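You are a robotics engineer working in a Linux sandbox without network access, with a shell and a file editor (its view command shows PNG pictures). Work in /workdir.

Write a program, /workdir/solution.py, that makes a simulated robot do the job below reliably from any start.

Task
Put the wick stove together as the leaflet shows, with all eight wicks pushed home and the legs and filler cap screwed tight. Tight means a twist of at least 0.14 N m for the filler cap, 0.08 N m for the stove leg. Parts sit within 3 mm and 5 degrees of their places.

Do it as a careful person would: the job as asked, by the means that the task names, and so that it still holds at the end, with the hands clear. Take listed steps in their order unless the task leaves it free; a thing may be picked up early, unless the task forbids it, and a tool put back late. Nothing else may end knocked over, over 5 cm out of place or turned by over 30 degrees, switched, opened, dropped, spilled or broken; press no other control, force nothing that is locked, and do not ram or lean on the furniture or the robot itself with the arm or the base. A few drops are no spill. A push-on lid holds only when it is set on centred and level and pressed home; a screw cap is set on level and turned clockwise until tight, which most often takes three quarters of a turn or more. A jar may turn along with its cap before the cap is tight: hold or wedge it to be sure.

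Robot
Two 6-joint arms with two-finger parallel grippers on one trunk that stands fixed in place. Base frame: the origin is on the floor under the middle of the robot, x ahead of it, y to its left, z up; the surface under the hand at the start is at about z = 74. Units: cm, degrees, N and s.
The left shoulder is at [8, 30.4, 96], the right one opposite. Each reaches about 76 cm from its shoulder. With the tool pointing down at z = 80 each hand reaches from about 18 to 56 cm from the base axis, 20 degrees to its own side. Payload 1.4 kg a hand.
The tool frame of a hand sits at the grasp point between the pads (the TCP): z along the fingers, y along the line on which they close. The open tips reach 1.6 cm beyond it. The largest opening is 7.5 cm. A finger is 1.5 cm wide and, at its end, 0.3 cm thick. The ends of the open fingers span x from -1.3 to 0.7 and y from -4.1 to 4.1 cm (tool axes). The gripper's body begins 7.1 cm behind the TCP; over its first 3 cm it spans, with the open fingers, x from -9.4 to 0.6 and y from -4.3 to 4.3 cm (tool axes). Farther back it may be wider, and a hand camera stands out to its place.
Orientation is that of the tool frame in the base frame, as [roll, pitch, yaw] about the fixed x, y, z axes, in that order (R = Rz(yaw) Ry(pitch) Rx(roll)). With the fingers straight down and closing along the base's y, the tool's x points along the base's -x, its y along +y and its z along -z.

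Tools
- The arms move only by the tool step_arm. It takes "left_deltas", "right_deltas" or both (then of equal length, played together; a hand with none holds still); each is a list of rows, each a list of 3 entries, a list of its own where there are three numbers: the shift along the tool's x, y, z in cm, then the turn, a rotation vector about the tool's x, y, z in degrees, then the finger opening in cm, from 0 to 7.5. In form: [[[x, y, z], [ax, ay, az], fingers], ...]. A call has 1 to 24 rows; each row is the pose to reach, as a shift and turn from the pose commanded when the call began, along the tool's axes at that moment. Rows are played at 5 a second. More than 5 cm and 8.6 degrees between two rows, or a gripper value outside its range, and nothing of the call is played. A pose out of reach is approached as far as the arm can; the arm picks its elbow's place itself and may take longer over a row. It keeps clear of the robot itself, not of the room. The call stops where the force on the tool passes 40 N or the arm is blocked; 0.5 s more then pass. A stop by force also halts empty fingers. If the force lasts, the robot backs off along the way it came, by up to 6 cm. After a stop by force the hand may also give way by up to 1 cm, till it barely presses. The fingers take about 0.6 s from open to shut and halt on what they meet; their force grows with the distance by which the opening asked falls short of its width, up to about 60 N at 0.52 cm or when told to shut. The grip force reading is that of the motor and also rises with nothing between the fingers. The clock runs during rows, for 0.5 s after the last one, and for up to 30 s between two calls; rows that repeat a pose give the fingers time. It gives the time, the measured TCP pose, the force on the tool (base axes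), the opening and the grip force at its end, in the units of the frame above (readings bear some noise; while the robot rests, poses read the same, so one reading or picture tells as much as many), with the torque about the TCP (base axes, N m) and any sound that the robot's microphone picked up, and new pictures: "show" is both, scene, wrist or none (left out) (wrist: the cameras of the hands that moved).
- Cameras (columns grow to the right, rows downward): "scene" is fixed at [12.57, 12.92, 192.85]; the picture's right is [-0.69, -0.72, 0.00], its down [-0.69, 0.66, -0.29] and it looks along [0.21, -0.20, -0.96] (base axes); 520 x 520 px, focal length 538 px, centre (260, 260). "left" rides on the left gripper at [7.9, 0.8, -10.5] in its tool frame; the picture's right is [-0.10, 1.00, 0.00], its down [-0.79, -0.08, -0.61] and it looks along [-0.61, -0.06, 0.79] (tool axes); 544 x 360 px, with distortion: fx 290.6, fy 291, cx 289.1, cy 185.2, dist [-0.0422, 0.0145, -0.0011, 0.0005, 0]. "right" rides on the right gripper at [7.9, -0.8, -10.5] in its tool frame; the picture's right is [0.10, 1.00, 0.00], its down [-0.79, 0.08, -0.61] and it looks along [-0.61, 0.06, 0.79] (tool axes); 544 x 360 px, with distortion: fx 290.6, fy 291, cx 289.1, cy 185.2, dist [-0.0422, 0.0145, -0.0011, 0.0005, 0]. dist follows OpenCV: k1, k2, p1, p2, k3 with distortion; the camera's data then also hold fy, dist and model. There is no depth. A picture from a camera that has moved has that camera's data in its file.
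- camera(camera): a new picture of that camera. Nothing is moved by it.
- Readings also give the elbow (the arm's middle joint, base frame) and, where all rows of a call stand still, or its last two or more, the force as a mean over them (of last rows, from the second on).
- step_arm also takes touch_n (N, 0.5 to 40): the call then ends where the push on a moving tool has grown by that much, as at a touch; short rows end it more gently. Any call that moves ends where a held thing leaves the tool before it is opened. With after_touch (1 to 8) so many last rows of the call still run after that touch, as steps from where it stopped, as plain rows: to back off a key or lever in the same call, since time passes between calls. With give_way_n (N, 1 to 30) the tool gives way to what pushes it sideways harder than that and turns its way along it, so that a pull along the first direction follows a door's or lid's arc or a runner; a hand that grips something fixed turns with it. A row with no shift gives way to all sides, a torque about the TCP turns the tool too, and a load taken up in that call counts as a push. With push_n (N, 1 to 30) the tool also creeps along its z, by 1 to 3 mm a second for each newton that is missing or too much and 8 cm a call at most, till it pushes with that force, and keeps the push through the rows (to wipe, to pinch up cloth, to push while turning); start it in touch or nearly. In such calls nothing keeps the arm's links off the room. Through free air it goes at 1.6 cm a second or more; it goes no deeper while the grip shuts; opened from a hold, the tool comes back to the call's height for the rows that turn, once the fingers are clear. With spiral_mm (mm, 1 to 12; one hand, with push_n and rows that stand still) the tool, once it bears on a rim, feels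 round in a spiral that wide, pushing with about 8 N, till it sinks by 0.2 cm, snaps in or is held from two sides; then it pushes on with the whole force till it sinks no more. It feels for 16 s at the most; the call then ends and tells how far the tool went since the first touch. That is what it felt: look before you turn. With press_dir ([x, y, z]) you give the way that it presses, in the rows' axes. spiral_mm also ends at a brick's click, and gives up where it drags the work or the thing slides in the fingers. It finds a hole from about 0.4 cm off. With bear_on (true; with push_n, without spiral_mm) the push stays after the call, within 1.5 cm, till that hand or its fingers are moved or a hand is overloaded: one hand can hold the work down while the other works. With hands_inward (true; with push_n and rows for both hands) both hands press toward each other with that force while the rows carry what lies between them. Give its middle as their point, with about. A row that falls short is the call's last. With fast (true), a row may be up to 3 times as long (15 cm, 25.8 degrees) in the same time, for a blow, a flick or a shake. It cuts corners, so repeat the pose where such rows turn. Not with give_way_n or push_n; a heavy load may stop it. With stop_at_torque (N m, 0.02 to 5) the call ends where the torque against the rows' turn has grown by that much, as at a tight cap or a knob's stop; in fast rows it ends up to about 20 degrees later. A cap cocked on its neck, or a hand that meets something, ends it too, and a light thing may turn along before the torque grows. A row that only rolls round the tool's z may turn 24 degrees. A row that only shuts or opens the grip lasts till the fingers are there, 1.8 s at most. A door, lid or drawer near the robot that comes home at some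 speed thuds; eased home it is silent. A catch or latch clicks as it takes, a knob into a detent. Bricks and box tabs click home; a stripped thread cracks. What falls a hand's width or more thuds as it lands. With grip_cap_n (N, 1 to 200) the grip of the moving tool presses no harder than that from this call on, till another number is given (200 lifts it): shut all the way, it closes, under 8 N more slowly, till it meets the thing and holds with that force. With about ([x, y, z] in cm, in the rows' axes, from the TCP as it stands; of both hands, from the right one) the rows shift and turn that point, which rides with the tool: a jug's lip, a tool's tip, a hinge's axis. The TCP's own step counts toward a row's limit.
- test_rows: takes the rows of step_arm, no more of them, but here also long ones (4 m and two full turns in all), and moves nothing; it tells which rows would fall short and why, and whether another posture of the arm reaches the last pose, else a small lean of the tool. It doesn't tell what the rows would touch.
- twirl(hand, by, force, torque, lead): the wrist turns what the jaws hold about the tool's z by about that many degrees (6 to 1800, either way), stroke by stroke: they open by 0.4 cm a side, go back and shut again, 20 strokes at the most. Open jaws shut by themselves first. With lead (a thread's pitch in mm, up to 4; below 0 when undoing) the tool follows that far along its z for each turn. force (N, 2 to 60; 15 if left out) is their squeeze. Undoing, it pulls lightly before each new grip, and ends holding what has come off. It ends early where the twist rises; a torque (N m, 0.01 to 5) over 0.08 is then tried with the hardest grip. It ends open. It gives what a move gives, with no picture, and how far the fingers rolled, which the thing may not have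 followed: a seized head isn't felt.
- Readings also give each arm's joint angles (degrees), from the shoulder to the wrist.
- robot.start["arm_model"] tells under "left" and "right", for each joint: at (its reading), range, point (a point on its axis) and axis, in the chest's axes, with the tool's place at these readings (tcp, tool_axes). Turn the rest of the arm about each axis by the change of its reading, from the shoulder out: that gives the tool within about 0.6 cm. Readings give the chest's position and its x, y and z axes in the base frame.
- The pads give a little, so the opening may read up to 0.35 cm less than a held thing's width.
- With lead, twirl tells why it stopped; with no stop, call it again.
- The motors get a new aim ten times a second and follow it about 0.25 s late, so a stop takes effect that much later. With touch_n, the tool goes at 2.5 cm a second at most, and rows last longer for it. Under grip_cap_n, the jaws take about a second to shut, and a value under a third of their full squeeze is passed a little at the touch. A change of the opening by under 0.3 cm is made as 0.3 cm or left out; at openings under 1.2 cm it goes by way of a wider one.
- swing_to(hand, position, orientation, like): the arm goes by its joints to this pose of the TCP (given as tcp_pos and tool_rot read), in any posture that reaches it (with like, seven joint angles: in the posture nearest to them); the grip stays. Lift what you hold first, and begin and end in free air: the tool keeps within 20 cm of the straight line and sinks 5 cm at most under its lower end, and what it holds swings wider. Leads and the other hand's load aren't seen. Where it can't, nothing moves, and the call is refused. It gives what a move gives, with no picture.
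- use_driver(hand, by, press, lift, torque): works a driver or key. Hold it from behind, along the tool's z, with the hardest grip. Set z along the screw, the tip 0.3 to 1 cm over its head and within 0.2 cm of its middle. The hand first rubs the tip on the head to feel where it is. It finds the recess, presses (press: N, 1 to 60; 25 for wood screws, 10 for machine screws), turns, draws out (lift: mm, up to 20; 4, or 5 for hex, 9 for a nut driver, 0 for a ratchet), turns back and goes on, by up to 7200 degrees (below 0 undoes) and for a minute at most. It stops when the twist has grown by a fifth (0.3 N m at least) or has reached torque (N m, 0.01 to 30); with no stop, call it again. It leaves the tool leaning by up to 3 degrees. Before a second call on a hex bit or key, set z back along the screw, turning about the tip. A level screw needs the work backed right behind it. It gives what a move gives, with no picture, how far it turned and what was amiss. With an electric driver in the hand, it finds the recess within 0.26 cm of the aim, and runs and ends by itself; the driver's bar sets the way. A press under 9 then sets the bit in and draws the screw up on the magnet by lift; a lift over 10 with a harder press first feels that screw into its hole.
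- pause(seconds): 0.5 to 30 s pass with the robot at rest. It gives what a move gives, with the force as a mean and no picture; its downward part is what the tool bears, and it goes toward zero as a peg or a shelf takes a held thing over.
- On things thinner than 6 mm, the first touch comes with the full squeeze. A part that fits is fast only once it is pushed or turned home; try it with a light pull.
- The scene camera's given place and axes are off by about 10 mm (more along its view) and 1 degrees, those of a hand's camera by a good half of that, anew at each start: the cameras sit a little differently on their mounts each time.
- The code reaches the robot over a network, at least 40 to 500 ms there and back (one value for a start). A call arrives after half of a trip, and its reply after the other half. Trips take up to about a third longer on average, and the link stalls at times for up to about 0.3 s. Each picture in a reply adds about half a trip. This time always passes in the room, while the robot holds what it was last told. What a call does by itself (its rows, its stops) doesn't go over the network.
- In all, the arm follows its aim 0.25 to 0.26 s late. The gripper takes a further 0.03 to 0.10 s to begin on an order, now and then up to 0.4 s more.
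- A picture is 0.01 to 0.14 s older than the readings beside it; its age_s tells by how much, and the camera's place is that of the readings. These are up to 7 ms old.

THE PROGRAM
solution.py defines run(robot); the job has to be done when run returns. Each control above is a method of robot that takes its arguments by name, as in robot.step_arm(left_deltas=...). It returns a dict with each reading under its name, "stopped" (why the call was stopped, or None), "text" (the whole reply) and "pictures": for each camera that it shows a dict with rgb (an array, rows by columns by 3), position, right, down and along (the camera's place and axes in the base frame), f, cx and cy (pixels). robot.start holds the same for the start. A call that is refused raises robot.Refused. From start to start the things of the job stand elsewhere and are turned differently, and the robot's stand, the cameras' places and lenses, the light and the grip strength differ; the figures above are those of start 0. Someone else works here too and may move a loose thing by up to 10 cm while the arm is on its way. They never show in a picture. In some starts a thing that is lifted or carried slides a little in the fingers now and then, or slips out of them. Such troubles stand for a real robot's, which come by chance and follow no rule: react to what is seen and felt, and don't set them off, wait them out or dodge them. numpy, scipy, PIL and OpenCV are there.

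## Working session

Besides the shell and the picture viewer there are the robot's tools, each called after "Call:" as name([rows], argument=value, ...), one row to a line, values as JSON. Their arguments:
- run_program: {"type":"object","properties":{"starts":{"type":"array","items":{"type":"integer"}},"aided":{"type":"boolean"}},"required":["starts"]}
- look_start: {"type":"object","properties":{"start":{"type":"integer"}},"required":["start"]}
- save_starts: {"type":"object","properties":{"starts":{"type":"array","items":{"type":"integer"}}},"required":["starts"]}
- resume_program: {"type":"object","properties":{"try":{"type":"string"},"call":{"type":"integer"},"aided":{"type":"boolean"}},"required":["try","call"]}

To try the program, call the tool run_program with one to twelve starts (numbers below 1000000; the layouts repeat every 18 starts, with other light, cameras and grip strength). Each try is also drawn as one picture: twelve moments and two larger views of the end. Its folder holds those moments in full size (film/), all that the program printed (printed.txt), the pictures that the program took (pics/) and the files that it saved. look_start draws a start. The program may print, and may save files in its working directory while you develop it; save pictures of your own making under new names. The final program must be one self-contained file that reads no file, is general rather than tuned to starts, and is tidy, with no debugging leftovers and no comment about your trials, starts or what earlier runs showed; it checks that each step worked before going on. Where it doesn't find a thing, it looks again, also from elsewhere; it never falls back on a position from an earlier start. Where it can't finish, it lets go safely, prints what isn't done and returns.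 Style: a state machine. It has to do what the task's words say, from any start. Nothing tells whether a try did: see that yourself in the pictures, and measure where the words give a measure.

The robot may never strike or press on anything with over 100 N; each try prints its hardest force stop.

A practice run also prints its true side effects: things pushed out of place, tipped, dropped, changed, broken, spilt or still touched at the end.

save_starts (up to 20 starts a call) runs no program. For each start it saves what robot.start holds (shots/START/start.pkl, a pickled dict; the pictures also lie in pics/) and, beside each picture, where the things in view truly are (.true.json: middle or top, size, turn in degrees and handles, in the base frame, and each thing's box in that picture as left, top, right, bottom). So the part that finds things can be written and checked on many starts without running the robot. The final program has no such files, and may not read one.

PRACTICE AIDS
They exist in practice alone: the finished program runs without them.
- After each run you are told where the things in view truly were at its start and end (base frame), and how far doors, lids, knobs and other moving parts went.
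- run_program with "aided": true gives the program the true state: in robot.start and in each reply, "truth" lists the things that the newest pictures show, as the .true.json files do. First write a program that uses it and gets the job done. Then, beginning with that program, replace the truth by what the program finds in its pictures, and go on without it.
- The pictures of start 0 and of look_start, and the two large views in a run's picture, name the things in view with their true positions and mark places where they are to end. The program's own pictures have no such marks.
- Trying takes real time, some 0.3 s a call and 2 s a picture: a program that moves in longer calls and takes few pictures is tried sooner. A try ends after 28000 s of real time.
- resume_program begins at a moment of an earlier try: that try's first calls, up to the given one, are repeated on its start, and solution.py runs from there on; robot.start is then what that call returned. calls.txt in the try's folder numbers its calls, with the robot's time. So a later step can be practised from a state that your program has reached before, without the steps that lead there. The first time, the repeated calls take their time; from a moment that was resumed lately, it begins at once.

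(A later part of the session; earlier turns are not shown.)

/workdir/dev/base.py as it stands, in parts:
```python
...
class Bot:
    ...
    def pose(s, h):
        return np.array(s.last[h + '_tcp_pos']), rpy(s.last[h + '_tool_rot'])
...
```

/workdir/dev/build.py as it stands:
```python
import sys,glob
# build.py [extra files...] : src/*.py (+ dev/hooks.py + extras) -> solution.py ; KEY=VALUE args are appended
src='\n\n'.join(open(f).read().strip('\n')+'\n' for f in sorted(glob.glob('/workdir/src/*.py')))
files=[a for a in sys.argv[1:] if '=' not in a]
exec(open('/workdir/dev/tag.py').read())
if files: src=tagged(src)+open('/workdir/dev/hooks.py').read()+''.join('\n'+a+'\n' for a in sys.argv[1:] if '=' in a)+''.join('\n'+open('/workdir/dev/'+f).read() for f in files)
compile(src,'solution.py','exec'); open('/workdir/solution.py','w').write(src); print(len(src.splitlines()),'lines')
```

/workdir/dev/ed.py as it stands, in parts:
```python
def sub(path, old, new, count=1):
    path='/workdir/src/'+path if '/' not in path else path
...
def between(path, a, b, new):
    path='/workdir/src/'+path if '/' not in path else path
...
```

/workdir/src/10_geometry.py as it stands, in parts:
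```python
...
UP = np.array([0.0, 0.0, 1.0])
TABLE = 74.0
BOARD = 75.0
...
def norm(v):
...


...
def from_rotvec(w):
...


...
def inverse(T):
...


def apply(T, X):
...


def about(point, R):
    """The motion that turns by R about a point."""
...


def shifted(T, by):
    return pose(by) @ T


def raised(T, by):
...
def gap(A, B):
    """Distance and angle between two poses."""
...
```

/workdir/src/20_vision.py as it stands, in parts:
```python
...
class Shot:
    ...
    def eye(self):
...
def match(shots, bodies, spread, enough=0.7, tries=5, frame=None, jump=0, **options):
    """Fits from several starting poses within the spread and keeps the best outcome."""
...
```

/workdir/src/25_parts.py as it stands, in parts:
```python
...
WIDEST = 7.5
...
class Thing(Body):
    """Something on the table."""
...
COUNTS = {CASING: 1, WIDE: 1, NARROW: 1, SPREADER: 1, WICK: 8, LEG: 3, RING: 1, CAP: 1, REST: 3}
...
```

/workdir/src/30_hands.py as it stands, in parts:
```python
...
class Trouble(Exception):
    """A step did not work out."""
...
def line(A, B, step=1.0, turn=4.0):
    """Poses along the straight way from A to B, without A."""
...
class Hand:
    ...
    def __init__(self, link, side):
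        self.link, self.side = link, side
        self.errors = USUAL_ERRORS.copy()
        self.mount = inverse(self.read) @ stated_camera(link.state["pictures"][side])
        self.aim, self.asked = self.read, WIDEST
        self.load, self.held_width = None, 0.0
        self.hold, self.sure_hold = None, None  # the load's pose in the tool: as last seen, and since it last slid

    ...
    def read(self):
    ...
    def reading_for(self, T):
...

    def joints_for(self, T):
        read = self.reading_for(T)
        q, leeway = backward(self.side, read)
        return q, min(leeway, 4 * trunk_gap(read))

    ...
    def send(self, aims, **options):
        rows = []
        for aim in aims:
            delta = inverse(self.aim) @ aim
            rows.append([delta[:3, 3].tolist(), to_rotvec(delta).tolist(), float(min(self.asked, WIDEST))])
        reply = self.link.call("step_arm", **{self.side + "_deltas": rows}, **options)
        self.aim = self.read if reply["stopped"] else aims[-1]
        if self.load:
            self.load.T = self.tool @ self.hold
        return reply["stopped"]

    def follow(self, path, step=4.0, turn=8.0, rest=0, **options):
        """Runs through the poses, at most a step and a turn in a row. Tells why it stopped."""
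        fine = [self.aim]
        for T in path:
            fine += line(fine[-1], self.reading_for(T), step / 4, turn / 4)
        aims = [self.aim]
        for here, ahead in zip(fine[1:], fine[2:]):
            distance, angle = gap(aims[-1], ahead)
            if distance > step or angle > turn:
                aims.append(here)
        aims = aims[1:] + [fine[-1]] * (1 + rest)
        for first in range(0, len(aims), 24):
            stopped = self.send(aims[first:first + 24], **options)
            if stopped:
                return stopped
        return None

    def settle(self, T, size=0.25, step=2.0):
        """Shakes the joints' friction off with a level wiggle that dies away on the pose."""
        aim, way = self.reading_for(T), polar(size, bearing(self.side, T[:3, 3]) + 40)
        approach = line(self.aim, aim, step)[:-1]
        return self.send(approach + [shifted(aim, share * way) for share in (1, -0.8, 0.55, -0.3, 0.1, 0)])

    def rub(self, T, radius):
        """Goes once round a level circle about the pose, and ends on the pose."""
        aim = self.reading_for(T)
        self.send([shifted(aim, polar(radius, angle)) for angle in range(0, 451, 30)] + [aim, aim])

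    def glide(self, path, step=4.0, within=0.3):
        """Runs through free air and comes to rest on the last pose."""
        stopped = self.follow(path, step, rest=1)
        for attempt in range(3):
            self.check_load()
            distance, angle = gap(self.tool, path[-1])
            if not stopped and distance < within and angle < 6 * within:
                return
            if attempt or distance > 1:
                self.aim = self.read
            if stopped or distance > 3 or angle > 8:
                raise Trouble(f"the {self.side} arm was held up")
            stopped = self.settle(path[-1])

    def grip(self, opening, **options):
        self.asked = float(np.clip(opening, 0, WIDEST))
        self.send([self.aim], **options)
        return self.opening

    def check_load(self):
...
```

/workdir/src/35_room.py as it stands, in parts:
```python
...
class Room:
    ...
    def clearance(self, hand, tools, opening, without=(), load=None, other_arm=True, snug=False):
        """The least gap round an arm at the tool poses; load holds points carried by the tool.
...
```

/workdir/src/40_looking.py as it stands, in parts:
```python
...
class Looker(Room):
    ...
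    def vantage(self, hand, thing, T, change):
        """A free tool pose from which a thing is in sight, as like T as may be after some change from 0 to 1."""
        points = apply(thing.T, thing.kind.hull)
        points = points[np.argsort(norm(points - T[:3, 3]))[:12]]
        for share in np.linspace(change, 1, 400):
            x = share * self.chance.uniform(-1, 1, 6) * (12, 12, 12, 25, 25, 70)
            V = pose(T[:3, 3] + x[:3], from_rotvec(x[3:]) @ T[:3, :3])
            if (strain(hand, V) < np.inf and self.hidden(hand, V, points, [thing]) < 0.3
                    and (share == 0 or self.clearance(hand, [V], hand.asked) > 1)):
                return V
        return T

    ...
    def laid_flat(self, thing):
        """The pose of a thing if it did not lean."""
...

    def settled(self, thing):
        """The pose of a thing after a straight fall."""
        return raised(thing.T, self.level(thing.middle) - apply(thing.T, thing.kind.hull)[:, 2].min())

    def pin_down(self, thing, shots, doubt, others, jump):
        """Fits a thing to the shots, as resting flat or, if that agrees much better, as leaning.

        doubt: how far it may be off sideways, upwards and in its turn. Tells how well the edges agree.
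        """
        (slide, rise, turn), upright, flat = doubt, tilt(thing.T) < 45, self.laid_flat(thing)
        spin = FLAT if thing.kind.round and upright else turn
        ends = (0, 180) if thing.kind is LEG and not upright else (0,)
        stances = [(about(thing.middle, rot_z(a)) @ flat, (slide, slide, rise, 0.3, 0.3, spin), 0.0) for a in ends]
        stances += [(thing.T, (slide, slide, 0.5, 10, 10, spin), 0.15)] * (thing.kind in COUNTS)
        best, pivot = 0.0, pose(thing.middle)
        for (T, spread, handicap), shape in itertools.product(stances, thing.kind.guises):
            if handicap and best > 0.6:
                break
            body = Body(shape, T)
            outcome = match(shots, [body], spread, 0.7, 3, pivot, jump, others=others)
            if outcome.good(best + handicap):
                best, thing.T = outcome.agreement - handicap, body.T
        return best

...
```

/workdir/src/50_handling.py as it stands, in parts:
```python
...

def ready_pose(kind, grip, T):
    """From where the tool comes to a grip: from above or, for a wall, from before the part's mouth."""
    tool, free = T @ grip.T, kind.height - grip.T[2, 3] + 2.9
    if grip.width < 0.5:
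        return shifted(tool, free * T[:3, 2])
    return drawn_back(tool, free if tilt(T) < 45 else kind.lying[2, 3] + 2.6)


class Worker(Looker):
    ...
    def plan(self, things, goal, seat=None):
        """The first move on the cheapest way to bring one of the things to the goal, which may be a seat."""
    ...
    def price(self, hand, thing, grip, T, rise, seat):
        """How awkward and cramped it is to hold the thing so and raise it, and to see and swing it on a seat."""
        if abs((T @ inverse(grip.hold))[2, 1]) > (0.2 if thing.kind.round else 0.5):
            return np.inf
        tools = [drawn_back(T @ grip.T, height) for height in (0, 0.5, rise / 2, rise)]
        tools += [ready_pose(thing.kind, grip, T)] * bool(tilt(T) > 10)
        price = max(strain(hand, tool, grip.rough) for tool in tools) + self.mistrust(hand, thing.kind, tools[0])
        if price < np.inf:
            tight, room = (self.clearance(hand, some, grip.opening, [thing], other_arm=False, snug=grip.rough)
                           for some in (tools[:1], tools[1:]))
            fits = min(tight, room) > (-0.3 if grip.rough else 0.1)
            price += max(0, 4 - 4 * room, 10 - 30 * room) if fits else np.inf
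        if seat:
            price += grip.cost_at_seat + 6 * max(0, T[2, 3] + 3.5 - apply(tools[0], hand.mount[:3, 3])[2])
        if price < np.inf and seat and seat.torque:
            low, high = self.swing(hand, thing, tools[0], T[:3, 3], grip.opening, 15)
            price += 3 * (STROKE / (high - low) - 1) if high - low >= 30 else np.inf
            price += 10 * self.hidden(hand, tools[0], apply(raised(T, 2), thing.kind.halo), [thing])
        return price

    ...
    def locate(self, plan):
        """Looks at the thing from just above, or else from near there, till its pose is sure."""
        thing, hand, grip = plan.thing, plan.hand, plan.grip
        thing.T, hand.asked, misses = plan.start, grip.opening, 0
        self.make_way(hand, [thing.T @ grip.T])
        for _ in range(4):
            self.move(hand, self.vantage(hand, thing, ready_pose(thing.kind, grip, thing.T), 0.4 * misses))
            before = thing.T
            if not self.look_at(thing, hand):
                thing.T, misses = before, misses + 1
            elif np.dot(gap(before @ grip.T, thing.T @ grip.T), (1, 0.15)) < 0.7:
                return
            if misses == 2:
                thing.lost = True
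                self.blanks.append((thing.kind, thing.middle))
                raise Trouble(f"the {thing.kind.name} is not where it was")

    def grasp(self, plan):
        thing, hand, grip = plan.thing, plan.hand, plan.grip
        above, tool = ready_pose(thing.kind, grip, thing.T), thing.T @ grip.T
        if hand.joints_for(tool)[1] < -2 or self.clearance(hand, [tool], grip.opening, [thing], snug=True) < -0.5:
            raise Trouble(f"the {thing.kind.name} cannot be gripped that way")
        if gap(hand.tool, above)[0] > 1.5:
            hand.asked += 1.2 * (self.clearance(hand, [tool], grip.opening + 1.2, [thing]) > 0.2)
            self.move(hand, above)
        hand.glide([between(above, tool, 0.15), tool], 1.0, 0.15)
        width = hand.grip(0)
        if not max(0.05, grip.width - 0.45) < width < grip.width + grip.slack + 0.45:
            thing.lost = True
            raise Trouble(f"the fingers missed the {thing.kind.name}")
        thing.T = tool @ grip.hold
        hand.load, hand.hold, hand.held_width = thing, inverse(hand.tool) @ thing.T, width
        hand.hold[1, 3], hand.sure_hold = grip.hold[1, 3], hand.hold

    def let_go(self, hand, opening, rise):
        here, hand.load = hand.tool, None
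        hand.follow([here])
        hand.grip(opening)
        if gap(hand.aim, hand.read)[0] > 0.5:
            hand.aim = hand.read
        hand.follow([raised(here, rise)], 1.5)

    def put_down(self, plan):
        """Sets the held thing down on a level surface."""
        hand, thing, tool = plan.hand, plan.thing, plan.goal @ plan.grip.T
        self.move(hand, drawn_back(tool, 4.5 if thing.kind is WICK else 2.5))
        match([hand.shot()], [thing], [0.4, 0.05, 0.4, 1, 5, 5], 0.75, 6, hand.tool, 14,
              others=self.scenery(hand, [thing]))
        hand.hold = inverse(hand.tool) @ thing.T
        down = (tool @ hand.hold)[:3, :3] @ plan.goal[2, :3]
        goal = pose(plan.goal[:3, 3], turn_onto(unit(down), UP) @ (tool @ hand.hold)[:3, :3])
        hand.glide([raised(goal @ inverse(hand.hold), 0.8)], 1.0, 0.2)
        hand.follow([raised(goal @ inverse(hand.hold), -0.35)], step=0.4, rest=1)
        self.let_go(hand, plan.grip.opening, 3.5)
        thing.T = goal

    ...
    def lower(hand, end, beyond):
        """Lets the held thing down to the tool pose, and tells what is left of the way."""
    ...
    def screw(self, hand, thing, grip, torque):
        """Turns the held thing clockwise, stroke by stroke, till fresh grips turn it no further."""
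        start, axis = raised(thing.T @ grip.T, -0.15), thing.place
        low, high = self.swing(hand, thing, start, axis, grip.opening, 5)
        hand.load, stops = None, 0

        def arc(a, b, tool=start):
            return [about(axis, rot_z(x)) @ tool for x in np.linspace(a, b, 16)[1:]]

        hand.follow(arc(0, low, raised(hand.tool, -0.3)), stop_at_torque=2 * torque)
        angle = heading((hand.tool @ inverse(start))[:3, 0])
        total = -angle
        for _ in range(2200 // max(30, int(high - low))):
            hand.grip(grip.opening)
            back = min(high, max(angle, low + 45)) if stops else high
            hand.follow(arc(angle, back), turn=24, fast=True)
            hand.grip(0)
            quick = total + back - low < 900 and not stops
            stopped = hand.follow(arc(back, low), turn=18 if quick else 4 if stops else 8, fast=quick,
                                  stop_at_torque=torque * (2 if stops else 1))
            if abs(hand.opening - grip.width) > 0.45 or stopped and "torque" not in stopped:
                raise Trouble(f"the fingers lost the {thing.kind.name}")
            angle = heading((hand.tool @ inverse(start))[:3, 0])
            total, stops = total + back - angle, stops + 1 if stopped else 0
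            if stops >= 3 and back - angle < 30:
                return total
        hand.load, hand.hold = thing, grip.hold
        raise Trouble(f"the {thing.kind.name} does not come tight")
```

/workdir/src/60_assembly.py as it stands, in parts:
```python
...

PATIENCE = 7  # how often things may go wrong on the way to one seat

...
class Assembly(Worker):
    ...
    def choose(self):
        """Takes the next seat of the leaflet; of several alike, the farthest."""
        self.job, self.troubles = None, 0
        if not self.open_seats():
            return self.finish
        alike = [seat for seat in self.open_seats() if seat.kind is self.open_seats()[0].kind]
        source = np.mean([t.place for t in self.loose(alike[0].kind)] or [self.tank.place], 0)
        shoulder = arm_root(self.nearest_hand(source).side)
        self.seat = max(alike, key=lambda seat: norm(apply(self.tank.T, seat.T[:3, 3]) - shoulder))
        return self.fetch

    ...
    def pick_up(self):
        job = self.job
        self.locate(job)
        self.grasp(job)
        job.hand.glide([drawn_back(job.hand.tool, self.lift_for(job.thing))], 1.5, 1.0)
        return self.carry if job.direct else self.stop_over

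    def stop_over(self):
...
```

```bash
cd /workdir && grep -ho "STOP .*" runs/0[12]*/log.txt runs/030*/log.txt | sed -E 's/[0-9.]+/N/g; s/(left|right)/S/g' | cut -c1-260 | sort | uniq -c | sort -rn | head -12; grep -h "o [0-9.]* *{" runs/02[3-9]*/log.txt runs/030*/log.txt | sed -E 's/.*\{/{/; s/[0-9.]+/N/g' | sort | uniq -c | sort -rn | head -5
python3 - <<'E'
import glob,re
n=0
for f in sorted(glob.glob('/workdir/runs/0[23]*/log.txt')):
    if int(f.split('/')[-2][:3])<27: continue
    L=[l for l in open(f)]; st=''
    for i,l in enumerate(L):
        if l.startswith('-- '): st=l.split()[1]
        m=re.match(r'#\d+ t(\d+) . 6x ([\d.]+)cm (\d+)d >',l)
        if m and .55<float(m[2])<3 and int(m[3])<8 and st not in('press','insert','fasten','start'):
            print(f.split('/')[-2],st,re.sub(r' Mz.*','',l.strip()),'| next',re.sub(r' Mz.*','',L[i+1].strip())[:60]); n+=1
E
```

```text
    456 STOP stopped in row N (S hand): the torque grew by the amount asked; the commanded pose is now the measured one {'pped in row N (S hand)': 'the torque grew by the amount asked; the commanded pose is now the measured one'}
    113 STOP stopped in row N (S hand): the torque grew by the amount asked; the commanded pose is now the measured one {'ped in row N (S hand)': 'the torque grew by the amount asked; the commanded pose is now the measured one'}
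     15 STOP stopped in row N (S hand): the held thing S the tool; the commanded pose is now the measured one {'pped in row N (S hand)': 'the held thing S the tool; the commanded pose is now the measured one'}
     13 STOP stopped in row N (S hand): the force on the tool passed its limit at N N (the readings are from after the stop); the commanded pose is now the measured one {'ped in row N (S hand)': 'the force on the tool passed its limit at N N (the readings are from aft
     12 STOP stopped in row N (S hand): the held thing S the tool; the commanded pose is now the measured one {'ped in row N (S hand)': 'the held thing S the tool; the commanded pose is now the measured one'}
     12 STOP stopped in row N (S hand): the force on the tool passed its limit at N N (the readings are from after the stop); the commanded pose is now the measured one {'pped in row N (S hand)': 'the force on the tool passed its limit at N N (the readings are from af
      8 STOP stopped in row N (S hand): the force on the tool changed by as much as was asked; the commanded pose now lies on the row's line, as far along as the tool got {'pped in row N (S hand)': "the force on the tool changed by as much as was asked; the commanded 
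      5 STOP stopped in row N (S hand): the torque grew by the amount asked; the commanded pose is now the measured one {'ed in row N (S hand)': 'the torque grew by the amount asked; the commanded pose is now the measured one'}
      3 STOP stopped in row N (S hand): the force on the tool changed by as much as was asked; the commanded pose now lies on the row's line, as far along as the tool got {'ped in row N (S hand)': "the force on the tool changed by as much as was asked; the commanded p
      1 STOP stopped in row N (S hand): the held thing S the tool; the commanded pose is now the measured one {'heard': 'thud, thud', 'ped in row N (S hand)': 'the held thing S the tool; the commanded pose is now the measured one'}
      1 STOP stopped in row N (S hand): the force on the tool passed its limit at N N (the readings are from after the stop); the commanded pose is now the measured one {'stops so far': 'N, the hardest at N N', 'pped in row N (S hand)': 'the force on the tool passed i
      1 STOP stopped in row N (S hand): the force on the tool passed its limit at N N (the readings are from after the stop); the commanded pose is now the measured one {'ed in row N (S hand)': 'the force on the tool passed its limit at N N (the readings are from afte
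     27 {'heard': 'thud'}
      4 {'heard': 'thud, thud'}
027_start0 carry #766 t1494 l 6x 0.6cm 1d > 38.50,9.62,96.50 F -3,2,-4 | next #767 t1496 r 4x 7.9cm 7d > 29.79,-8.91,109.62 F -3,-2,-3
027_start0 recover #843 t1726 l 6x 1.2cm 1d > 19.85,53.56,91.05 F 0,2,1 | next #845 t1729 l 7x 17.6cm 38d > 35.85,50.91,97.99 F -3,-4,-2
027_start16 carry #510 t890 r 6x 0.6cm 1d > 41.14,7.46,105.04 F -2,-1,-3 | next #511 t893 l 12x 35.9cm 79d > 27.18,17.05,96.67 F 2,-1,1
027_start16 carry #543 t946 r 6x 1.2cm 1d > 23.19,-52.49,103.23 F -0,0,-2 | next #544 t950 l 15x 34.7cm 75d > 46.58,11.16,95.11 F 2,-1,1
027_start16 pick_up #809 t1454 r 6x 1.1cm 1d > 39.36,-38.90,80.14 F 3,-2,-0 | next fit357 pan rest [810] a=0.76 n=62 d=-0.07,0.06,-0.07 r=-0.1,
027_start3 carry #488 t752 r 6x 0.6cm 1d > 43.38,6.99,104.93 F -2,-0,-3 | next #489 t753 l 4x 9.3cm 10d > 33.47,20.10,98.12 F 2,0,2
027_start3 pick_up #830 t1386 l 6x 1.9cm 4d > 42.61,-16.34,80.98 F 8,-8,-2 | next fit387 pan rest [831] a=1.00 n=65 d=-0.09,-0.68,0.18 r=0.0,0
027_start3 carry #871 t1449 r 6x 1.1cm 2d > 51.16,-3.45,99.74 F -3,-2,-0 | next #872 t1451 l 6x 16.3cm 6d > 38.47,6.33,104.92 F 2,-0,0
027_start8 pick_up #512 t1100 l 6x 0.9cm 2d > 50.78,-18.54,88.65 F 3,-4,2 | next #513 t1102 l 6x 0.7cm 1d > 50.77,-18.40,88.55 F 2,-2,4
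027_start8 pick_up #513 t1102 l 6x 0.7cm 1d > 50.77,-18.40,88.55 F 2,-2,4 | next #514 t1103 l 1x 0.0cm 0d > 50.70,-18.49,88.61 F -1,1,3
027_start8 carry #518 t1115 l 6x 1.1cm 0d > 41.73,26.35,105.15 F 2,-0,-3 | next #519 t1121 r 23x 64.2cm 119d > 38.13,9.33,97.44 F -1,0,1
027_start8 pick_up #773 t1710 r 6x 0.6cm 1d > 32.79,-30.95,79.62 F -2,1,-1 | next fit373 pan rest [774] a=0.55 n=58 d=-0.02,-0.00,-0.13 r=-0.0
027_start9 carry #554 t878 r 6x 0.6cm 1d > 43.40,0.92,104.36 F -1,-2,-4 | next #555 t881 l 5x 11.5cm 21d > 35.86,15.07,98.50 F 4,-2,2
027_start9 carry #827 t1360 l 6x 0.7cm 2d > 40.66,-7.50,96.51 F -1,1,-5 | next #828 t1362 r 4x 3.9cm 21d > 29.41,-13.64,98.51 F -0,1,-0
027_start9 pick_up #850 t1416 r 6x 0.7cm 1d > 46.62,-48.61,80.25 F -2,0,1 | next fit382 pan rest [851] a=0.73 n=63 d=-0.40,0.04,-0.14 r=0.1,0
027_start9 pick_up #952 t1579 r 6x 1.0cm 2d > 38.64,-47.87,80.41 F -0,2,-2 | next -- carry pan rest
028_start0 carry #662 t1310 r 6x 1.0cm 2d > 21.23,-51.65,102.79 F 1,-2,1 | next #663 t1315 l 16x 32.7cm 10d > 36.91,-4.56,95.47 F -4,5,-2
028_start0 carry #796 t1582 l 6x 0.6cm 1d > 38.83,9.89,96.46 F -2,2,-4 | next #797 t1584 r 5x 13.1cm 13d > 29.88,-8.77,109.33 F -3,-1,-3
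028_start0 pick_up #818 t1633 r 6x 0.6cm 1d > 22.10,-39.11,79.52 F 1,0,1 | next fit419 pan rest [819] a=0.88 n=17 d=-0.95,0.09,-0.03 r=-0.0,
028_start0 carry #844 t1678 l 6x 1.1cm 2d > 22.24,51.76,102.68 F 2,2,1 | next #845 t1683 r 19x 31.9cm 6d > 46.92,8.09,97.93 F 2,2,1
028_start11 carry #729 t1166 r 6x 0.7cm 2d > 43.58,12.31,105.37 F 3,3,0 | next #730 t1170 l 14x 31.4cm 94d > 32.67,22.63,97.45 F 0,-0,2
028_start11 pick_up #926 t1588 l 6x 1.0cm 1d > 20.89,51.32,102.84 F 2,2,1 | next #927 t1592 r 18x 53.7cm 61d > 53.99,-8.87,92.84 F -5,-2,-1
028_start11 pick_up #929 t1596 r 6x 0.7cm 1d > 53.95,-9.24,92.39 F 5,3,0 | next fit505 leg [930] a=0.54 n=166 d=0.24,-0.24,0.10 r=-0.1,-0.0,
028_start11 recover #1001 t1730 l 6x 0.8cm 0d > 45.70,36.33,83.49 F 2,1,0 | next #1003 t1732 l 8x 6.2cm 49d > 45.25,34.73,89.41 F -4,1,-0
028_start14 carry #500 t876 r 6x 0.6cm 1d > 47.85,9.88,104.17 F 4,3,0 | next #501 t880 l 14x 30.1cm 86d > 32.68,23.95,98.40 F 1,0,-0
028_start14 pick_up #801 t1397 r 6x 0.6cm 1d > 50.05,-32.89,79.87 F 3,-0,-2 | next fit388 pan rest [802] a=0.52 n=63 d=-0.44,-0.16,-0.09 r=-0.1
028_start14 pick_up #818 t1427 l 6x 0.9cm 2d > 37.84,-6.62,80.50 F 1,-1,-0 | next fit393 pan rest [819] a=0.94 n=64 d=-0.26,-0.81,0.09 r=-0.0,
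028_start16 carry #752 t1301 r 6x 1.1cm 1d > 23.06,-52.39,102.93 F 2,-1,0 | next #753 t1305 l 15x 34.4cm 75d > 46.36,11.31,95.05 F 2,-2,0
028_start5 carry #530 t1050 r 6x 1.0cm 2d > 44.30,15.63,105.03 F 2,4,0 | next #531 t1054 l 14x 28.2cm 82d > 30.32,26.05,96.77 F 2,0,2
028_start5 recover #583 t1138 r 6x 1.7cm 2d > 22.55,-51.69,102.77 F 3,-5,3 | next #584 t1139 l 1x 0.0cm 0d > 31.74,43.53,97.86 F 3,2,0
028_start5 recover #725 t1428 l 6x 1.5cm 3d > 32.88,48.96,86.07 F 3,4,6 | next #726 t1430 l 6x 0.9cm 2d > 32.48,48.76,85.86 F 3,3,7
028_start5 recover #726 t1430 l 6x 0.9cm 2d > 32.48,48.76,85.86 F 3,3,7 | next #728 t1432 l 8x 10.8cm 46d > 27.80,43.05,94.15 F -2,-1,-1
028_start5 stop_over #795 t1673 l 6x 0.6cm 2d > 36.48,-9.78,89.02 F 8,-1,-2 | next fit523 leg [796] a=0.76 n=135 d=-0.72,-0.62,-1.53 r=-4.8,-0.
029_start1 pick_up #384 t782 r 6x 1.1cm 2d > 60.16,-41.57,98.97 F -2,0,-1 | next DROP [ 64.14 -39.77  91.95]
029_start10 pick_up #388 t559 l 6x 0.7cm 2d > 26.93,15.98,78.03 F -3,1,0 | next fit327 filler cap [389] a=1.00 n=61 d=-0.12,0.01,0.33 r=-0.3
029_start10 carry #828 t1412 r 6x 0.6cm 1d > 42.64,4.23,105.37 F 1,3,-0 | next #829 t1416 l 13x 41.2cm 64d > 25.59,11.11,98.23 F 1,-1,1
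029_start3 pick_up #717 t1154 r 6x 0.6cm 1d > 54.47,-44.78,91.00 F -0,0,-1 | next fit652 casing [718] a=0.97 n=87 d=-0.03,0.05,-0.24 r=-0.1,0.
029_start3 carry #750 t1240 r 6x 0.6cm 1d > 49.49,-0.92,105.04 F 2,2,-1 | next #751 t1244 l 14x 40.7cm 97d > 38.09,15.33,98.62 F -1,0,2
029_start4 carry #571 t1424 r 6x 0.8cm 1d > 45.33,8.89,104.32 F 2,2,-1 | next #572 t1427 l 12x 36.1cm 73d > 30.02,17.67,96.21 F 3,-1,1
029_start7 carry #769 t1540 r 6x 0.7cm 1d > 51.41,4.84,105.14 F 4,3,-1 | next #770 t1545 l 14x 40.6cm 92d > 40.43,16.86,96.29 F -0,-0,1
029_start8 pick_up #344 t844 l 6x 1.2cm 2d > 51.72,-19.53,91.26 F 4,-5,-0 | next #345 t846 l 5x 5.9cm 26d > 51.70,-19.26,96.66 F 1,-2,-4
029_start8 carry #375 t948 r 6x 0.8cm 2d > 46.51,17.80,105.07 F -3,-3,-4 | next #376 t952 l 10x 29.1cm 62d > 27.71,23.80,98.88 F 2,-1,2
029_start8 finish #405 t1009 r 6x 1.3cm 1d > 22.13,-52.31,102.93 F 2,-1,0 | next real 1692 s
029_start9 finish #447 t867 r 6x 1.0cm 1d > 21.30,-52.09,102.54 F -1,1,-2 | next real 1613 s
030_start27 pick_up #475 t763 r 6x 0.7cm 0d > 63.28,-33.68,89.88 F -4,1,0 | next fit351 casing [476] a=0.88 n=104 d=-0.77,0.45,0.10 r=0.8,0.6
030_start27 pick_up #750 t1192 l 6x 1.1cm 2d > 46.19,22.74,80.68 F -0,0,-2 | next -- carry top ring
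030_start27 carry #753 t1200 l 6x 0.6cm 1d > 40.94,-7.57,96.74 F -0,0,-3 | next #754 t1203 r 10x 17.1cm 30d > 39.80,-21.84,102.39 F 3,-1,2
030_start27 pick_up #812 t1313 r 6x 0.6cm 1d > 39.06,-47.46,79.54 F 3,-1,-0 | next fit517 pan rest [813] a=0.69 n=55 d=-0.34,0.21,0.25 r=-0.2,0
030_start28 pick_up #909 t1565 l 6x 0.7cm 1d > 24.55,-0.57,79.64 F -2,3,1 | next fit641 pan rest [910] a=0.81 n=62 d=-0.15,-0.19,0.01 r=0.0,0
030_start28 stop_over #955 t1688 r 6x 0.8cm 2d > 42.97,-12.53,81.43 F -2,0,0 | next fit665 pan rest [956] a=0.75 n=56 d=-0.07,-0.03,0.14 r=-2.4,
030_start28 stop_over #1070 t1855 l 6x 0.6cm 0d > 41.94,-12.31,80.56 F 2,-2,-2 | next fit789 pan rest [1071] a=0.96 n=25 d=1.03,-0.61,0.72 r=0.1,-
030_start28 stop_over #1074 t1861 l 6x 1.9cm 2d > 40.99,-11.50,79.76 F 3,-4,-2 | next #1075 t1863 l 6x 1.4cm 3d > 41.98,-12.43,80.67 F 4,-5,-1
030_start28 stop_over #1075 t1863 l 6x 1.4cm 3d > 41.98,-12.43,80.67 F 4,-5,-1 | next fit790 pan rest [1076] a=0.00 n=0 d=0.04,0.01,-0.04 r=-0.5,0
030_start28 stop_over #1080 t1870 l 6x 1.4cm 2d > 41.71,-12.29,80.30 F 3,-4,-1 | next fit791 pan rest [1081] a=0.00 n=0 d=0.00,-0.00,0.00 r=0.0,0.
030_start28 give_up #1085 t1877 l 6x 1.6cm 2d > 41.83,-12.29,80.58 F -1,2,-2 | next fit792 pan rest [1086] a=0.00 n=0 d=-0.00,0.00,0.00 r=0.0,0.
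030_start28 give_up #1090 t1884 l 6x 1.7cm 2d > 41.89,-12.38,80.52 F 3,-4,-1 | next fit793 pan rest [1091] a=0.00 n=0 d=0.00,0.00,-0.00 r=0.0,0.
030_start29 pick_up #74 t179 l 6x 1.3cm 4d > 44.43,21.88,78.29 F -1,8,6 | next #75 t181 l 6x 1.2cm 3d > 44.34,21.76,78.24 F 1,11,14
030_start29 pick_up #75 t181 l 6x 1.2cm 3d > 44.34,21.76,78.24 F 1,11,14 | next #76 t183 l 6x 1.0cm 3d > 44.33,21.65,78.12 F -3,15,15
030_start29 pick_up #76 t183 l 6x 1.0cm 3d > 44.33,21.65,78.12 F -3,15,15 | next fit69 filler cap [77] a=0.58 n=50 d=0.42,-0.52,-0.21 r=0.0,-
030_start29 pick_up #80 t189 l 6x 0.9cm 3d > 44.21,20.76,78.03 F -3,12,27 | next #81 t191 l 6x 0.9cm 2d > 43.97,20.73,77.57 F -4,14,32
030_start29 pick_up #81 t191 l 6x 0.9cm 2d > 43.97,20.73,77.57 F -4,14,32 | next fit71 filler cap [82] a=0.50 n=50 d=-0.06,0.25,-0.35 r=0.1,-
030_start29 carry #108 t249 l 6x 1.3cm 1d > 41.18,4.48,83.65 F 3,-2,-1 | next #109 t253 r 14x 42.1cm 91d > 24.30,-10.64,97.24 F 1,-1,2
030_start29 pick_up #534 t1037 r 6x 0.6cm 1d > 72.25,-16.32,88.40 F -3,-0,-0 | next fit351 wide sleeve [535] a=0.62 n=58 d=-0.19,-0.04,0.84 r=-0
030_start30 pick_up #500 t898 r 6x 0.7cm 1d > 68.99,-25.09,90.32 F 4,0,0 | next fit344 casing [501] a=0.86 n=112 d=-0.28,-0.10,0.01 r=-0.2,0
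030_start30 carry #508 t915 r 6x 0.6cm 2d > 44.33,5.71,104.04 F 3,3,0 | next #509 t919 l 15x 35.8cm 99d > 34.81,19.49,97.87 F 2,-1,1
030_start30 carry #786 t1404 l 6x 0.8cm 2d > 42.80,-1.58,96.37 F -3,3,-4 | next #787 t1406 r 3x 7.0cm 12d > 29.09,-10.76,104.80 F -1,1,3
030_start30 pick_up #858 t1597 l 6x 1.6cm 2d > 52.14,-16.75,81.21 F -0,0,0 | next fit539 pan rest [859] a=0.98 n=45 d=-0.03,-0.61,-0.06 r=0.0,
030_start31 carry #449 t782 l 6x 0.6cm 1d > 45.44,16.41,103.14 F 0,0,-1 | next #450 t787 r 19x 56.3cm 114d > 37.97,0.25,101.76 F 0,1,1
030_start31 carry #529 t911 r 6x 0.9cm 2d > 48.18,9.39,105.56 F -1,-1,-3 | next #530 t915 l 14x 35.3cm 89d > 35.46,19.87,97.66 F 3,-1,2
030_start31 carry #578 t997 r 6x 1.5cm 1d > 21.68,-53.61,103.11 F -2,1,-1 | next #579 t1001 l 17x 39.0cm 91d > 52.79,12.20,96.10 F -7,2,-2
030_start31 pick_up #799 t1418 l 6x 0.8cm 1d > 24.96,-23.07,81.19 F -2,6,0 | next fit514 pan rest [800] a=0.72 n=64 d=-0.08,-0.81,0.32 r=-0.0,
030_start31 pick_up #898 t1707 r 6x 0.7cm 2d > 25.97,-11.41,75.69 F -6,-4,23 | next #899 t1709 r 6x 0.7cm 2d > 26.01,-11.41,75.69 F -4,-3,25
030_start31 pick_up #899 t1709 r 6x 0.7cm 2d > 26.01,-11.41,75.69 F -4,-3,25 | next #900 t1710 r 1x 0.0cm 0d > 26.36,-11.17,75.68 F -4,-3,25
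030_start31 pick_up #902 t1713 r 6x 1.1cm 3d > 26.51,-11.24,78.82 F -0,0,1 | next -- stop_over pan rest
030_start34 carry #582 t1240 r 6x 0.6cm 1d > 41.25,7.65,105.16 F 2,3,-0 | next #583 t1244 l 12x 36.7cm 79d > 26.73,16.48,95.45 F 2,-2,0
030_start34 pick_up #685 t1453 l 6x 0.7cm 0d > 27.07,44.90,91.62 F -2,-1,-1 | next fit555 leg [686] a=0.57 n=158 d=-0.19,0.24,-0.25 r=0.2,-0.2,
030_start34 carry #691 t1466 r 6x 1.1cm 1d > 23.12,-52.40,102.79 F 0,-1,2 | next #692 t1472 l 23x 41.6cm 75d > 33.50,4.11,94.85 F -2,3,-2
030_start35 pick_up #507 t826 r 6x 1.7cm 4d > 61.93,-27.18,89.52 F -2,-1,-2 | next -- carry casing
030_start35 carry #511 t839 r 6x 0.6cm 1d > 53.08,9.07,104.49 F -2,-1,-3 | next #512 t842 l 12x 36.6cm 68d > 35.45,18.39,99.19 F 5,-2,2
030_start35 recover #549 t897 r 6x 1.1cm 1d > 21.71,-52.12,102.59 F 1,-2,2 | next #550 t898 l 1x 0.0cm 0d > 36.66,46.40,96.35 F -0,0,-2
030_start35 carry #791 t1330 l 6x 0.6cm 1d > 44.26,7.72,96.73 F 1,-1,-1 | next #792 t1335 r 20x 50.7cm 130d > 44.79,-6.97,102.95 F -2,0,-1
030_start35 pick_up #811 t1363 l 6x 0.9cm 1d > 30.44,5.50,80.17 F 1,-1,-0 | next fit529 pan rest [812] a=0.81 n=62 d=-0.08,-0.09,0.12 r=-0.0,
030_start35 pick_up #970 t1742 r 6x 1.0cm 2d > 42.63,7.60,80.54 F 1,0,2 | next #971 t1744 r 6x 0.8cm 2d > 42.53,7.43,80.47 F 0,0,4
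030_start35 pick_up #971 t1744 r 6x 0.8cm 2d > 42.53,7.43,80.47 F 0,0,4 | next #972 t1746 r 6x 0.7cm 1d > 42.43,7.51,80.40 F -1,-1,9
030_start35 pick_up #972 t1746 r 6x 0.7cm 1d > 42.43,7.51,80.40 F -1,-1,9 | next fit643 pan rest [973] a=0.31 n=42 d=-0.40,0.06,-0.12 r=-0.0,
```

```bash
cd /workdir && f(){ grep -E "^#[0-9]+ t[0-9]+ $3 " runs/$1/log.txt | awk -v n="#$2" '{a[NR]=$0} $1==n{for(i=NR-'$4';i<=NR;i++)print a[i]}' | sed -E 's/ Mz \S+//; s/STOP.*asked/STOP/' | cut -c1-95; echo; }; f 030_start30 858 l 7; f 027_start16 543 r 6; f 030_start31 578 r 6;  f 030_start28 939 r 4; sed -n '/^def between/,/^$/p;/^def gap/,/^$/p' src/10_geometry.py; grep -n "^93[6-9]" runs/030_start28/calls.txt | cut -c1-300
```

```text
#832 t1533 l 2x 0.3cm 0d touch_=16 > 42.95,-1.93,93.68 F 2,-1,2 o 4.32  
#833 t1534 l 1x 0.2cm 0d > 42.95,-1.93,93.70 F -2,2,-4 o 4.32  
#834 t1536 l 1x 0.0cm 0d > 42.99,-2.17,93.86 F -1,-1,-0 o 5.72  
#835 t1537 l 3x 3.5cm 0d > 43.49,-2.14,97.44 F -1,0,-2 o 5.72  
#847 t1568 l 20x 58.6cm 99d > 21.78,52.22,102.02 F 3,5,3 o 5.72  
#856 t1592 l 24x 72.4cm 81d > 61.30,-7.99,108.39 F 7,-6,4 o 6.01  
#857 t1595 l 12x 28.8cm 32d > 53.39,-17.09,82.14 F -4,4,2 o 6.01  
#858 t1597 l 6x 1.6cm 2d > 52.14,-16.75,81.21 F -0,0,0 o 6.01  

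#525 t914 r 10x 1.2cm 0d > 41.60,7.72,92.51 F 1,1,1 o 0.22  
#528 t916 r 2x 0.3cm 0d touch_=16 > 41.56,7.70,92.42 F 3,3,6 o 0.22  
#529 t917 r 1x 0.3cm 0d > 41.57,7.74,92.46 F -4,-4,-1 o 0.22  
#530 t918 r 1x 0.0cm 0d > 41.71,7.96,92.65 F -5,-5,-0 o 1.51  
#531 t920 r 3x 3.4cm 0d > 41.88,8.15,96.11 F 0,-0,-2 o 1.51  
#542 t944 r 22x 63.2cm 93d > 23.80,-52.11,101.80 F -0,-0,-2 o 1.51  
#543 t946 r 6x 1.2cm 1d > 23.19,-52.49,103.23 F -0,0,-2 o 1.51  

#557 t957 r 10x 1.2cm 0d > 48.37,10.17,93.39 F 1,1,-0 o 0.2  
#560 t961 r 2x 0.5cm 0d touch_=16 > 48.39,10.19,93.09 F 0,1,0 o 0.2  
#561 t962 r 1x 0.3cm 0d > 48.41,10.25,93.11 F 5,4,0 o 0.2  
#562 t963 r 1x 0.0cm 0d > 48.52,10.31,93.30 F -2,-3,-2 o 1.52  
#563 t964 r 3x 3.6cm 0d > 48.68,10.40,96.91 F -4,-6,-3 o 1.52  
#577 t995 r 24x 69.4cm 95d > 22.07,-53.48,101.56 F 2,-3,2 o 1.52  
#578 t997 r 6x 1.5cm 1d > 21.68,-53.61,103.11 F -2,1,-1 o 1.52  

#803 t1336 r 19x 53.8cm 101d > 23.17,-51.97,102.14 F 1,-1,0 o 7.5  
#806 t1348 r 17x 41.3cm 116d > 31.25,-11.46,103.09 F -4,-0,-3 o 7.5  
#906 t1558 r 17x 41.3cm 116d > 23.03,-51.86,102.24 F -2,2,-2 o 7.5  
#917 t1583 r 19x 55.4cm 97d > 32.77,2.41,105.45 F -2,-3,-2 o 7.5  
#939 t1637 r 14x 42.7cm 52d > 23.51,-28.68,80.29 F 3,1,3 o 2.52 STOP stopped in row 14 (right h

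def between(A, B, share):
    turn = to_rotvec(B[:3, :3] @ A[:3, :3].T)
    return pose(A[:3, 3] + share * (B[:3, 3] - A[:3, 3]), from_rotvec(share * turn) @ A[:3, :3])

def gap(A, B):
    """Distance and angle between two poses."""
    return float(norm(A[:3, 3] - B[:3, 3])), float(norm(to_rotvec(A[:3, :3] @ B[:3, :3].T)))

936:936 1603.3 s camera
937:937 1603.9 s camera
938:938 1604.5 s camera
939:939 1636.7 s step_arm
```

```bash
cd /workdir && cat > /tmp/e.py <<'E'
exec(open('/workdir/dev/ed.py').read())
H='30_hands.py'
sub(H,'''        self.aim, self.asked = self.read, WIDEST
''','''        self.aim, self.asked = self.read, WIDEST  # the pose and opening that are commanded
        self.trim = np.eye(4)  # what is added to the aims to make up for sag and friction
''')
sub(H,'''    def joints_for(self, T):''','''    def aim_for(self, T):
        return self.reading_for(T) @ self.trim

    def joints_for(self, T):''')
sub(H,'''        self.aim = self.read if reply["stopped"] else aims[-1]
''','''        if not reply["stopped"]:
            self.aim = aims[-1]
        elif "row's line" in reply["stopped"]:
            way = [T for A, B in zip([self.aim] + aims, aims) for T in line(A, B, 0.05)]
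            self.aim = min(way, key=lambda T: gap(T, self.read)[0])
        else:
            self.aim = self.read
''')
sub(H,'''        """Runs through the poses, at most a step and a turn in a row. Tells why it stopped."""''','''        """Runs through the poses, at most a step and a turn in a row, and eases off. Tells why it stopped."""''')
sub(H,'fine += line(fine[-1], self.reading_for(T), step / 4, turn / 4)','fine += line(fine[-1], self.aim_for(T), step / 8, turn / 4)')
sub(H,'if distance > step or angle > turn:','if distance > min(step, 1.2 + 0.35 * gap(aims[-1], fine[-1])[0]) or angle > turn:')
sub(H,'aim, way = self.reading_for(T), polar','aim, way = self.aim_for(T), polar')
sub(H,'''        aim = self.reading_for(T)
        self.send([shifted''','''        aim = self.aim_for(T)
        self.send([shifted''')
between(H,'''        stopped = self.follow(path, step, rest=1)''','''    def grip(''','''        if gap(self.tool, path[-1])[0] > 10:
            self.trim = np.eye(4)
        stopped = self.follow(path, step, rest=1)
        for attempt in range(3):
            self.check_load()
            distance, angle = gap(self.tool, path[-1])
            if not stopped and distance < within and angle < 6 * within:
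                return
            if attempt:
                self.trim = self.trim @ inverse(self.tool) @ path[-1]
            if distance > 3 or angle > 8:
                self.aim, stopped = self.read, "far off"
            if stopped or norm(self.trim[:3, 3]) > 1.9:
                self.relax()
                raise Trouble(f"the {self.side} arm was held up")
            stopped = self.settle(path[-1])

    def relax(self):
        """Aims at where the tool is, so that it presses on nothing."""
        self.trim = np.eye(4)
        self.follow([self.tool])

''')
W='50_handling.py'
sub(W,'''        hand.follow([here])
        hand.grip(opening)
        if gap(hand.aim, hand.read)[0] > 0.5:
            hand.aim = hand.read
''','''        hand.relax()
        hand.grip(opening)
''')
sub(W,'''        hand.load, stops = None, 0
''','''        hand.load, hand.trim, stops = None, np.eye(4), 0
''')
sub(W,'''        hand.glide([raised(goal @ inverse(hand.hold), 0.8)], 1.0, 0.2)
        hand.follow([raised(goal @ inverse(hand.hold), -0.35)], step=0.4, rest=1)
''','''        hand.glide([raised(goal @ inverse(hand.hold), 1.8)], 1.0, 0.25)
        self.lower(hand, goal @ inverse(hand.hold), 0.5)
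''')
sub(W,'''            elif np.dot(gap(before @ grip.T, thing.T @ grip.T), (1, 0.15)) < 0.7:
''','''            elif not self.can_grip(plan):
                raise Trouble(f"the {thing.kind.name} cannot be gripped that way")
            elif np.dot(gap(before @ grip.T, thing.T @ grip.T), (1, 0.15)) < 0.7:
''')
sub(W,'''    def grasp(self, plan):''','''    def can_grip(self, plan):
        hand, tool = plan.hand, plan.thing.T @ plan.grip.T
        return (hand.joints_for(tool)[1] > -2 and closes_level(plan.thing.kind, plan.grip, plan.thing.T, 1.3)
                and self.clearance(hand, [tool], plan.grip.opening, [plan.thing], snug=True) > -0.5)

    def grasp(self, plan):''')
sub(W,'''        if hand.joints_for(tool)[1] < -2 or self.clearance(hand, [tool], grip.opening, [thing], snug=True) < -0.5:
            raise Trouble(f"the {thing.kind.name} cannot be gripped that way")
''','')
sub(W,'''        if abs((T @ inverse(grip.hold))[2, 1]) > (0.2 if thing.kind.round else 0.5):
''','''        if not closes_level(thing.kind, grip, T):
''')
sub(W,'''def ready_pose(''','''def closes_level(kind, grip, T, lenience=1.0):
    """Whether the fingers close about level on a part at a pose."""
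    return abs((T @ inverse(grip.hold))[2, 1]) < lenience * (0.2 if kind.round else 0.5)


def ready_pose(''')
A='60_assembly.py'
sub(A,'PATIENCE = 7','PATIENCE = 10')
sub(A,'''        self.job, self.troubles = None, 0
        if not self.open_seats''','''        self.job, self.troubles, self.failures = None, 0, []
        if not self.open_seats''')
sub(A,'''        job = self.job
        self.locate(job)
        self.grasp(job)
''','''        job = self.job
        self.failures.append((job.hand, job.thing.kind, job.start @ job.grip.T))
        self.locate(job)
        self.grasp(job)
        self.failures.pop()
''')
L='40_looking.py'
sub(L,'''    def settled(self, thing):''','''    def propped(self, thing):
        """The poses in which a thing leans on a board, where lying flat would take it into the board's edge."""
        flat, poses = Thing(thing.kind, self.laid_flat(thing)), []
        hull = apply(flat.T, thing.kind.hull)
        sole = hull[hull[:, 2] < hull[:, 2].min() + 0.4]
        for board in self.boards:
            half, middle = board.kind.solid.boxes[0, 1, :2], apply(inverse(board.T), flat.middle)[:2]
            side = np.argmax(np.abs(middle) - half)
            out = np.sign(middle[side]) * board.T[:3, side]
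            beyond = (sole - board.place) @ out - half[side]
            if beyond.min() < 0.1 and beyond.mean() > -0.5 and beyond.max() > 1:
                toe, lean = sole[beyond.argmax()], np.degrees(np.arctan2(BOARD - TABLE, beyond.max()))
                T = about(toe, from_rotvec(lean * np.cross(UP, out))) @ flat.T
                poses.append(shifted(T, (*(flat.middle - Thing(thing.kind, T).middle)[:2], TABLE - toe[2])))
        return poses

    def settled(self, thing):''')
sub(L,'''        """Fits a thing to the shots, as resting flat or, if that agrees much better, as leaning.
''','''        """Fits a thing to the shots: flat, propped on a board or, if that agrees much better, leaning anyhow.
''')
sub(L,'''        stances += [(thing.T, (slide, slide, 0.5, 10, 10, spin), 0.15)] * (thing.kind in COUNTS)
''','''        if thing.kind in COUNTS:
            leaning = [thing.T] if gap(thing.T, flat)[1] > 10 else self.propped(thing)
            stances += [(T, (slide, slide, 0.15, 3, 3, spin), -0.05) for T in leaning]
            stances += [(thing.T, (slide, slide, 0.5, 10, 10, spin), 0.15)]
''')
sub(L,'if handicap and best > 0.6:','if handicap > 0 and best > 0.6:')
sub(L,'''                    and (share == 0 or self.clearance(hand, [V], hand.asked) > 1)):''','''                    and self.clearance(hand, [V], hand.asked, snug=share == 0) > (1 if share else -0.3)):''')
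E
python3 /tmp/e.py && python3 dev/build.py x4.py UNTIL=1 PATIENCE=4
```

```text
2690 lines
```

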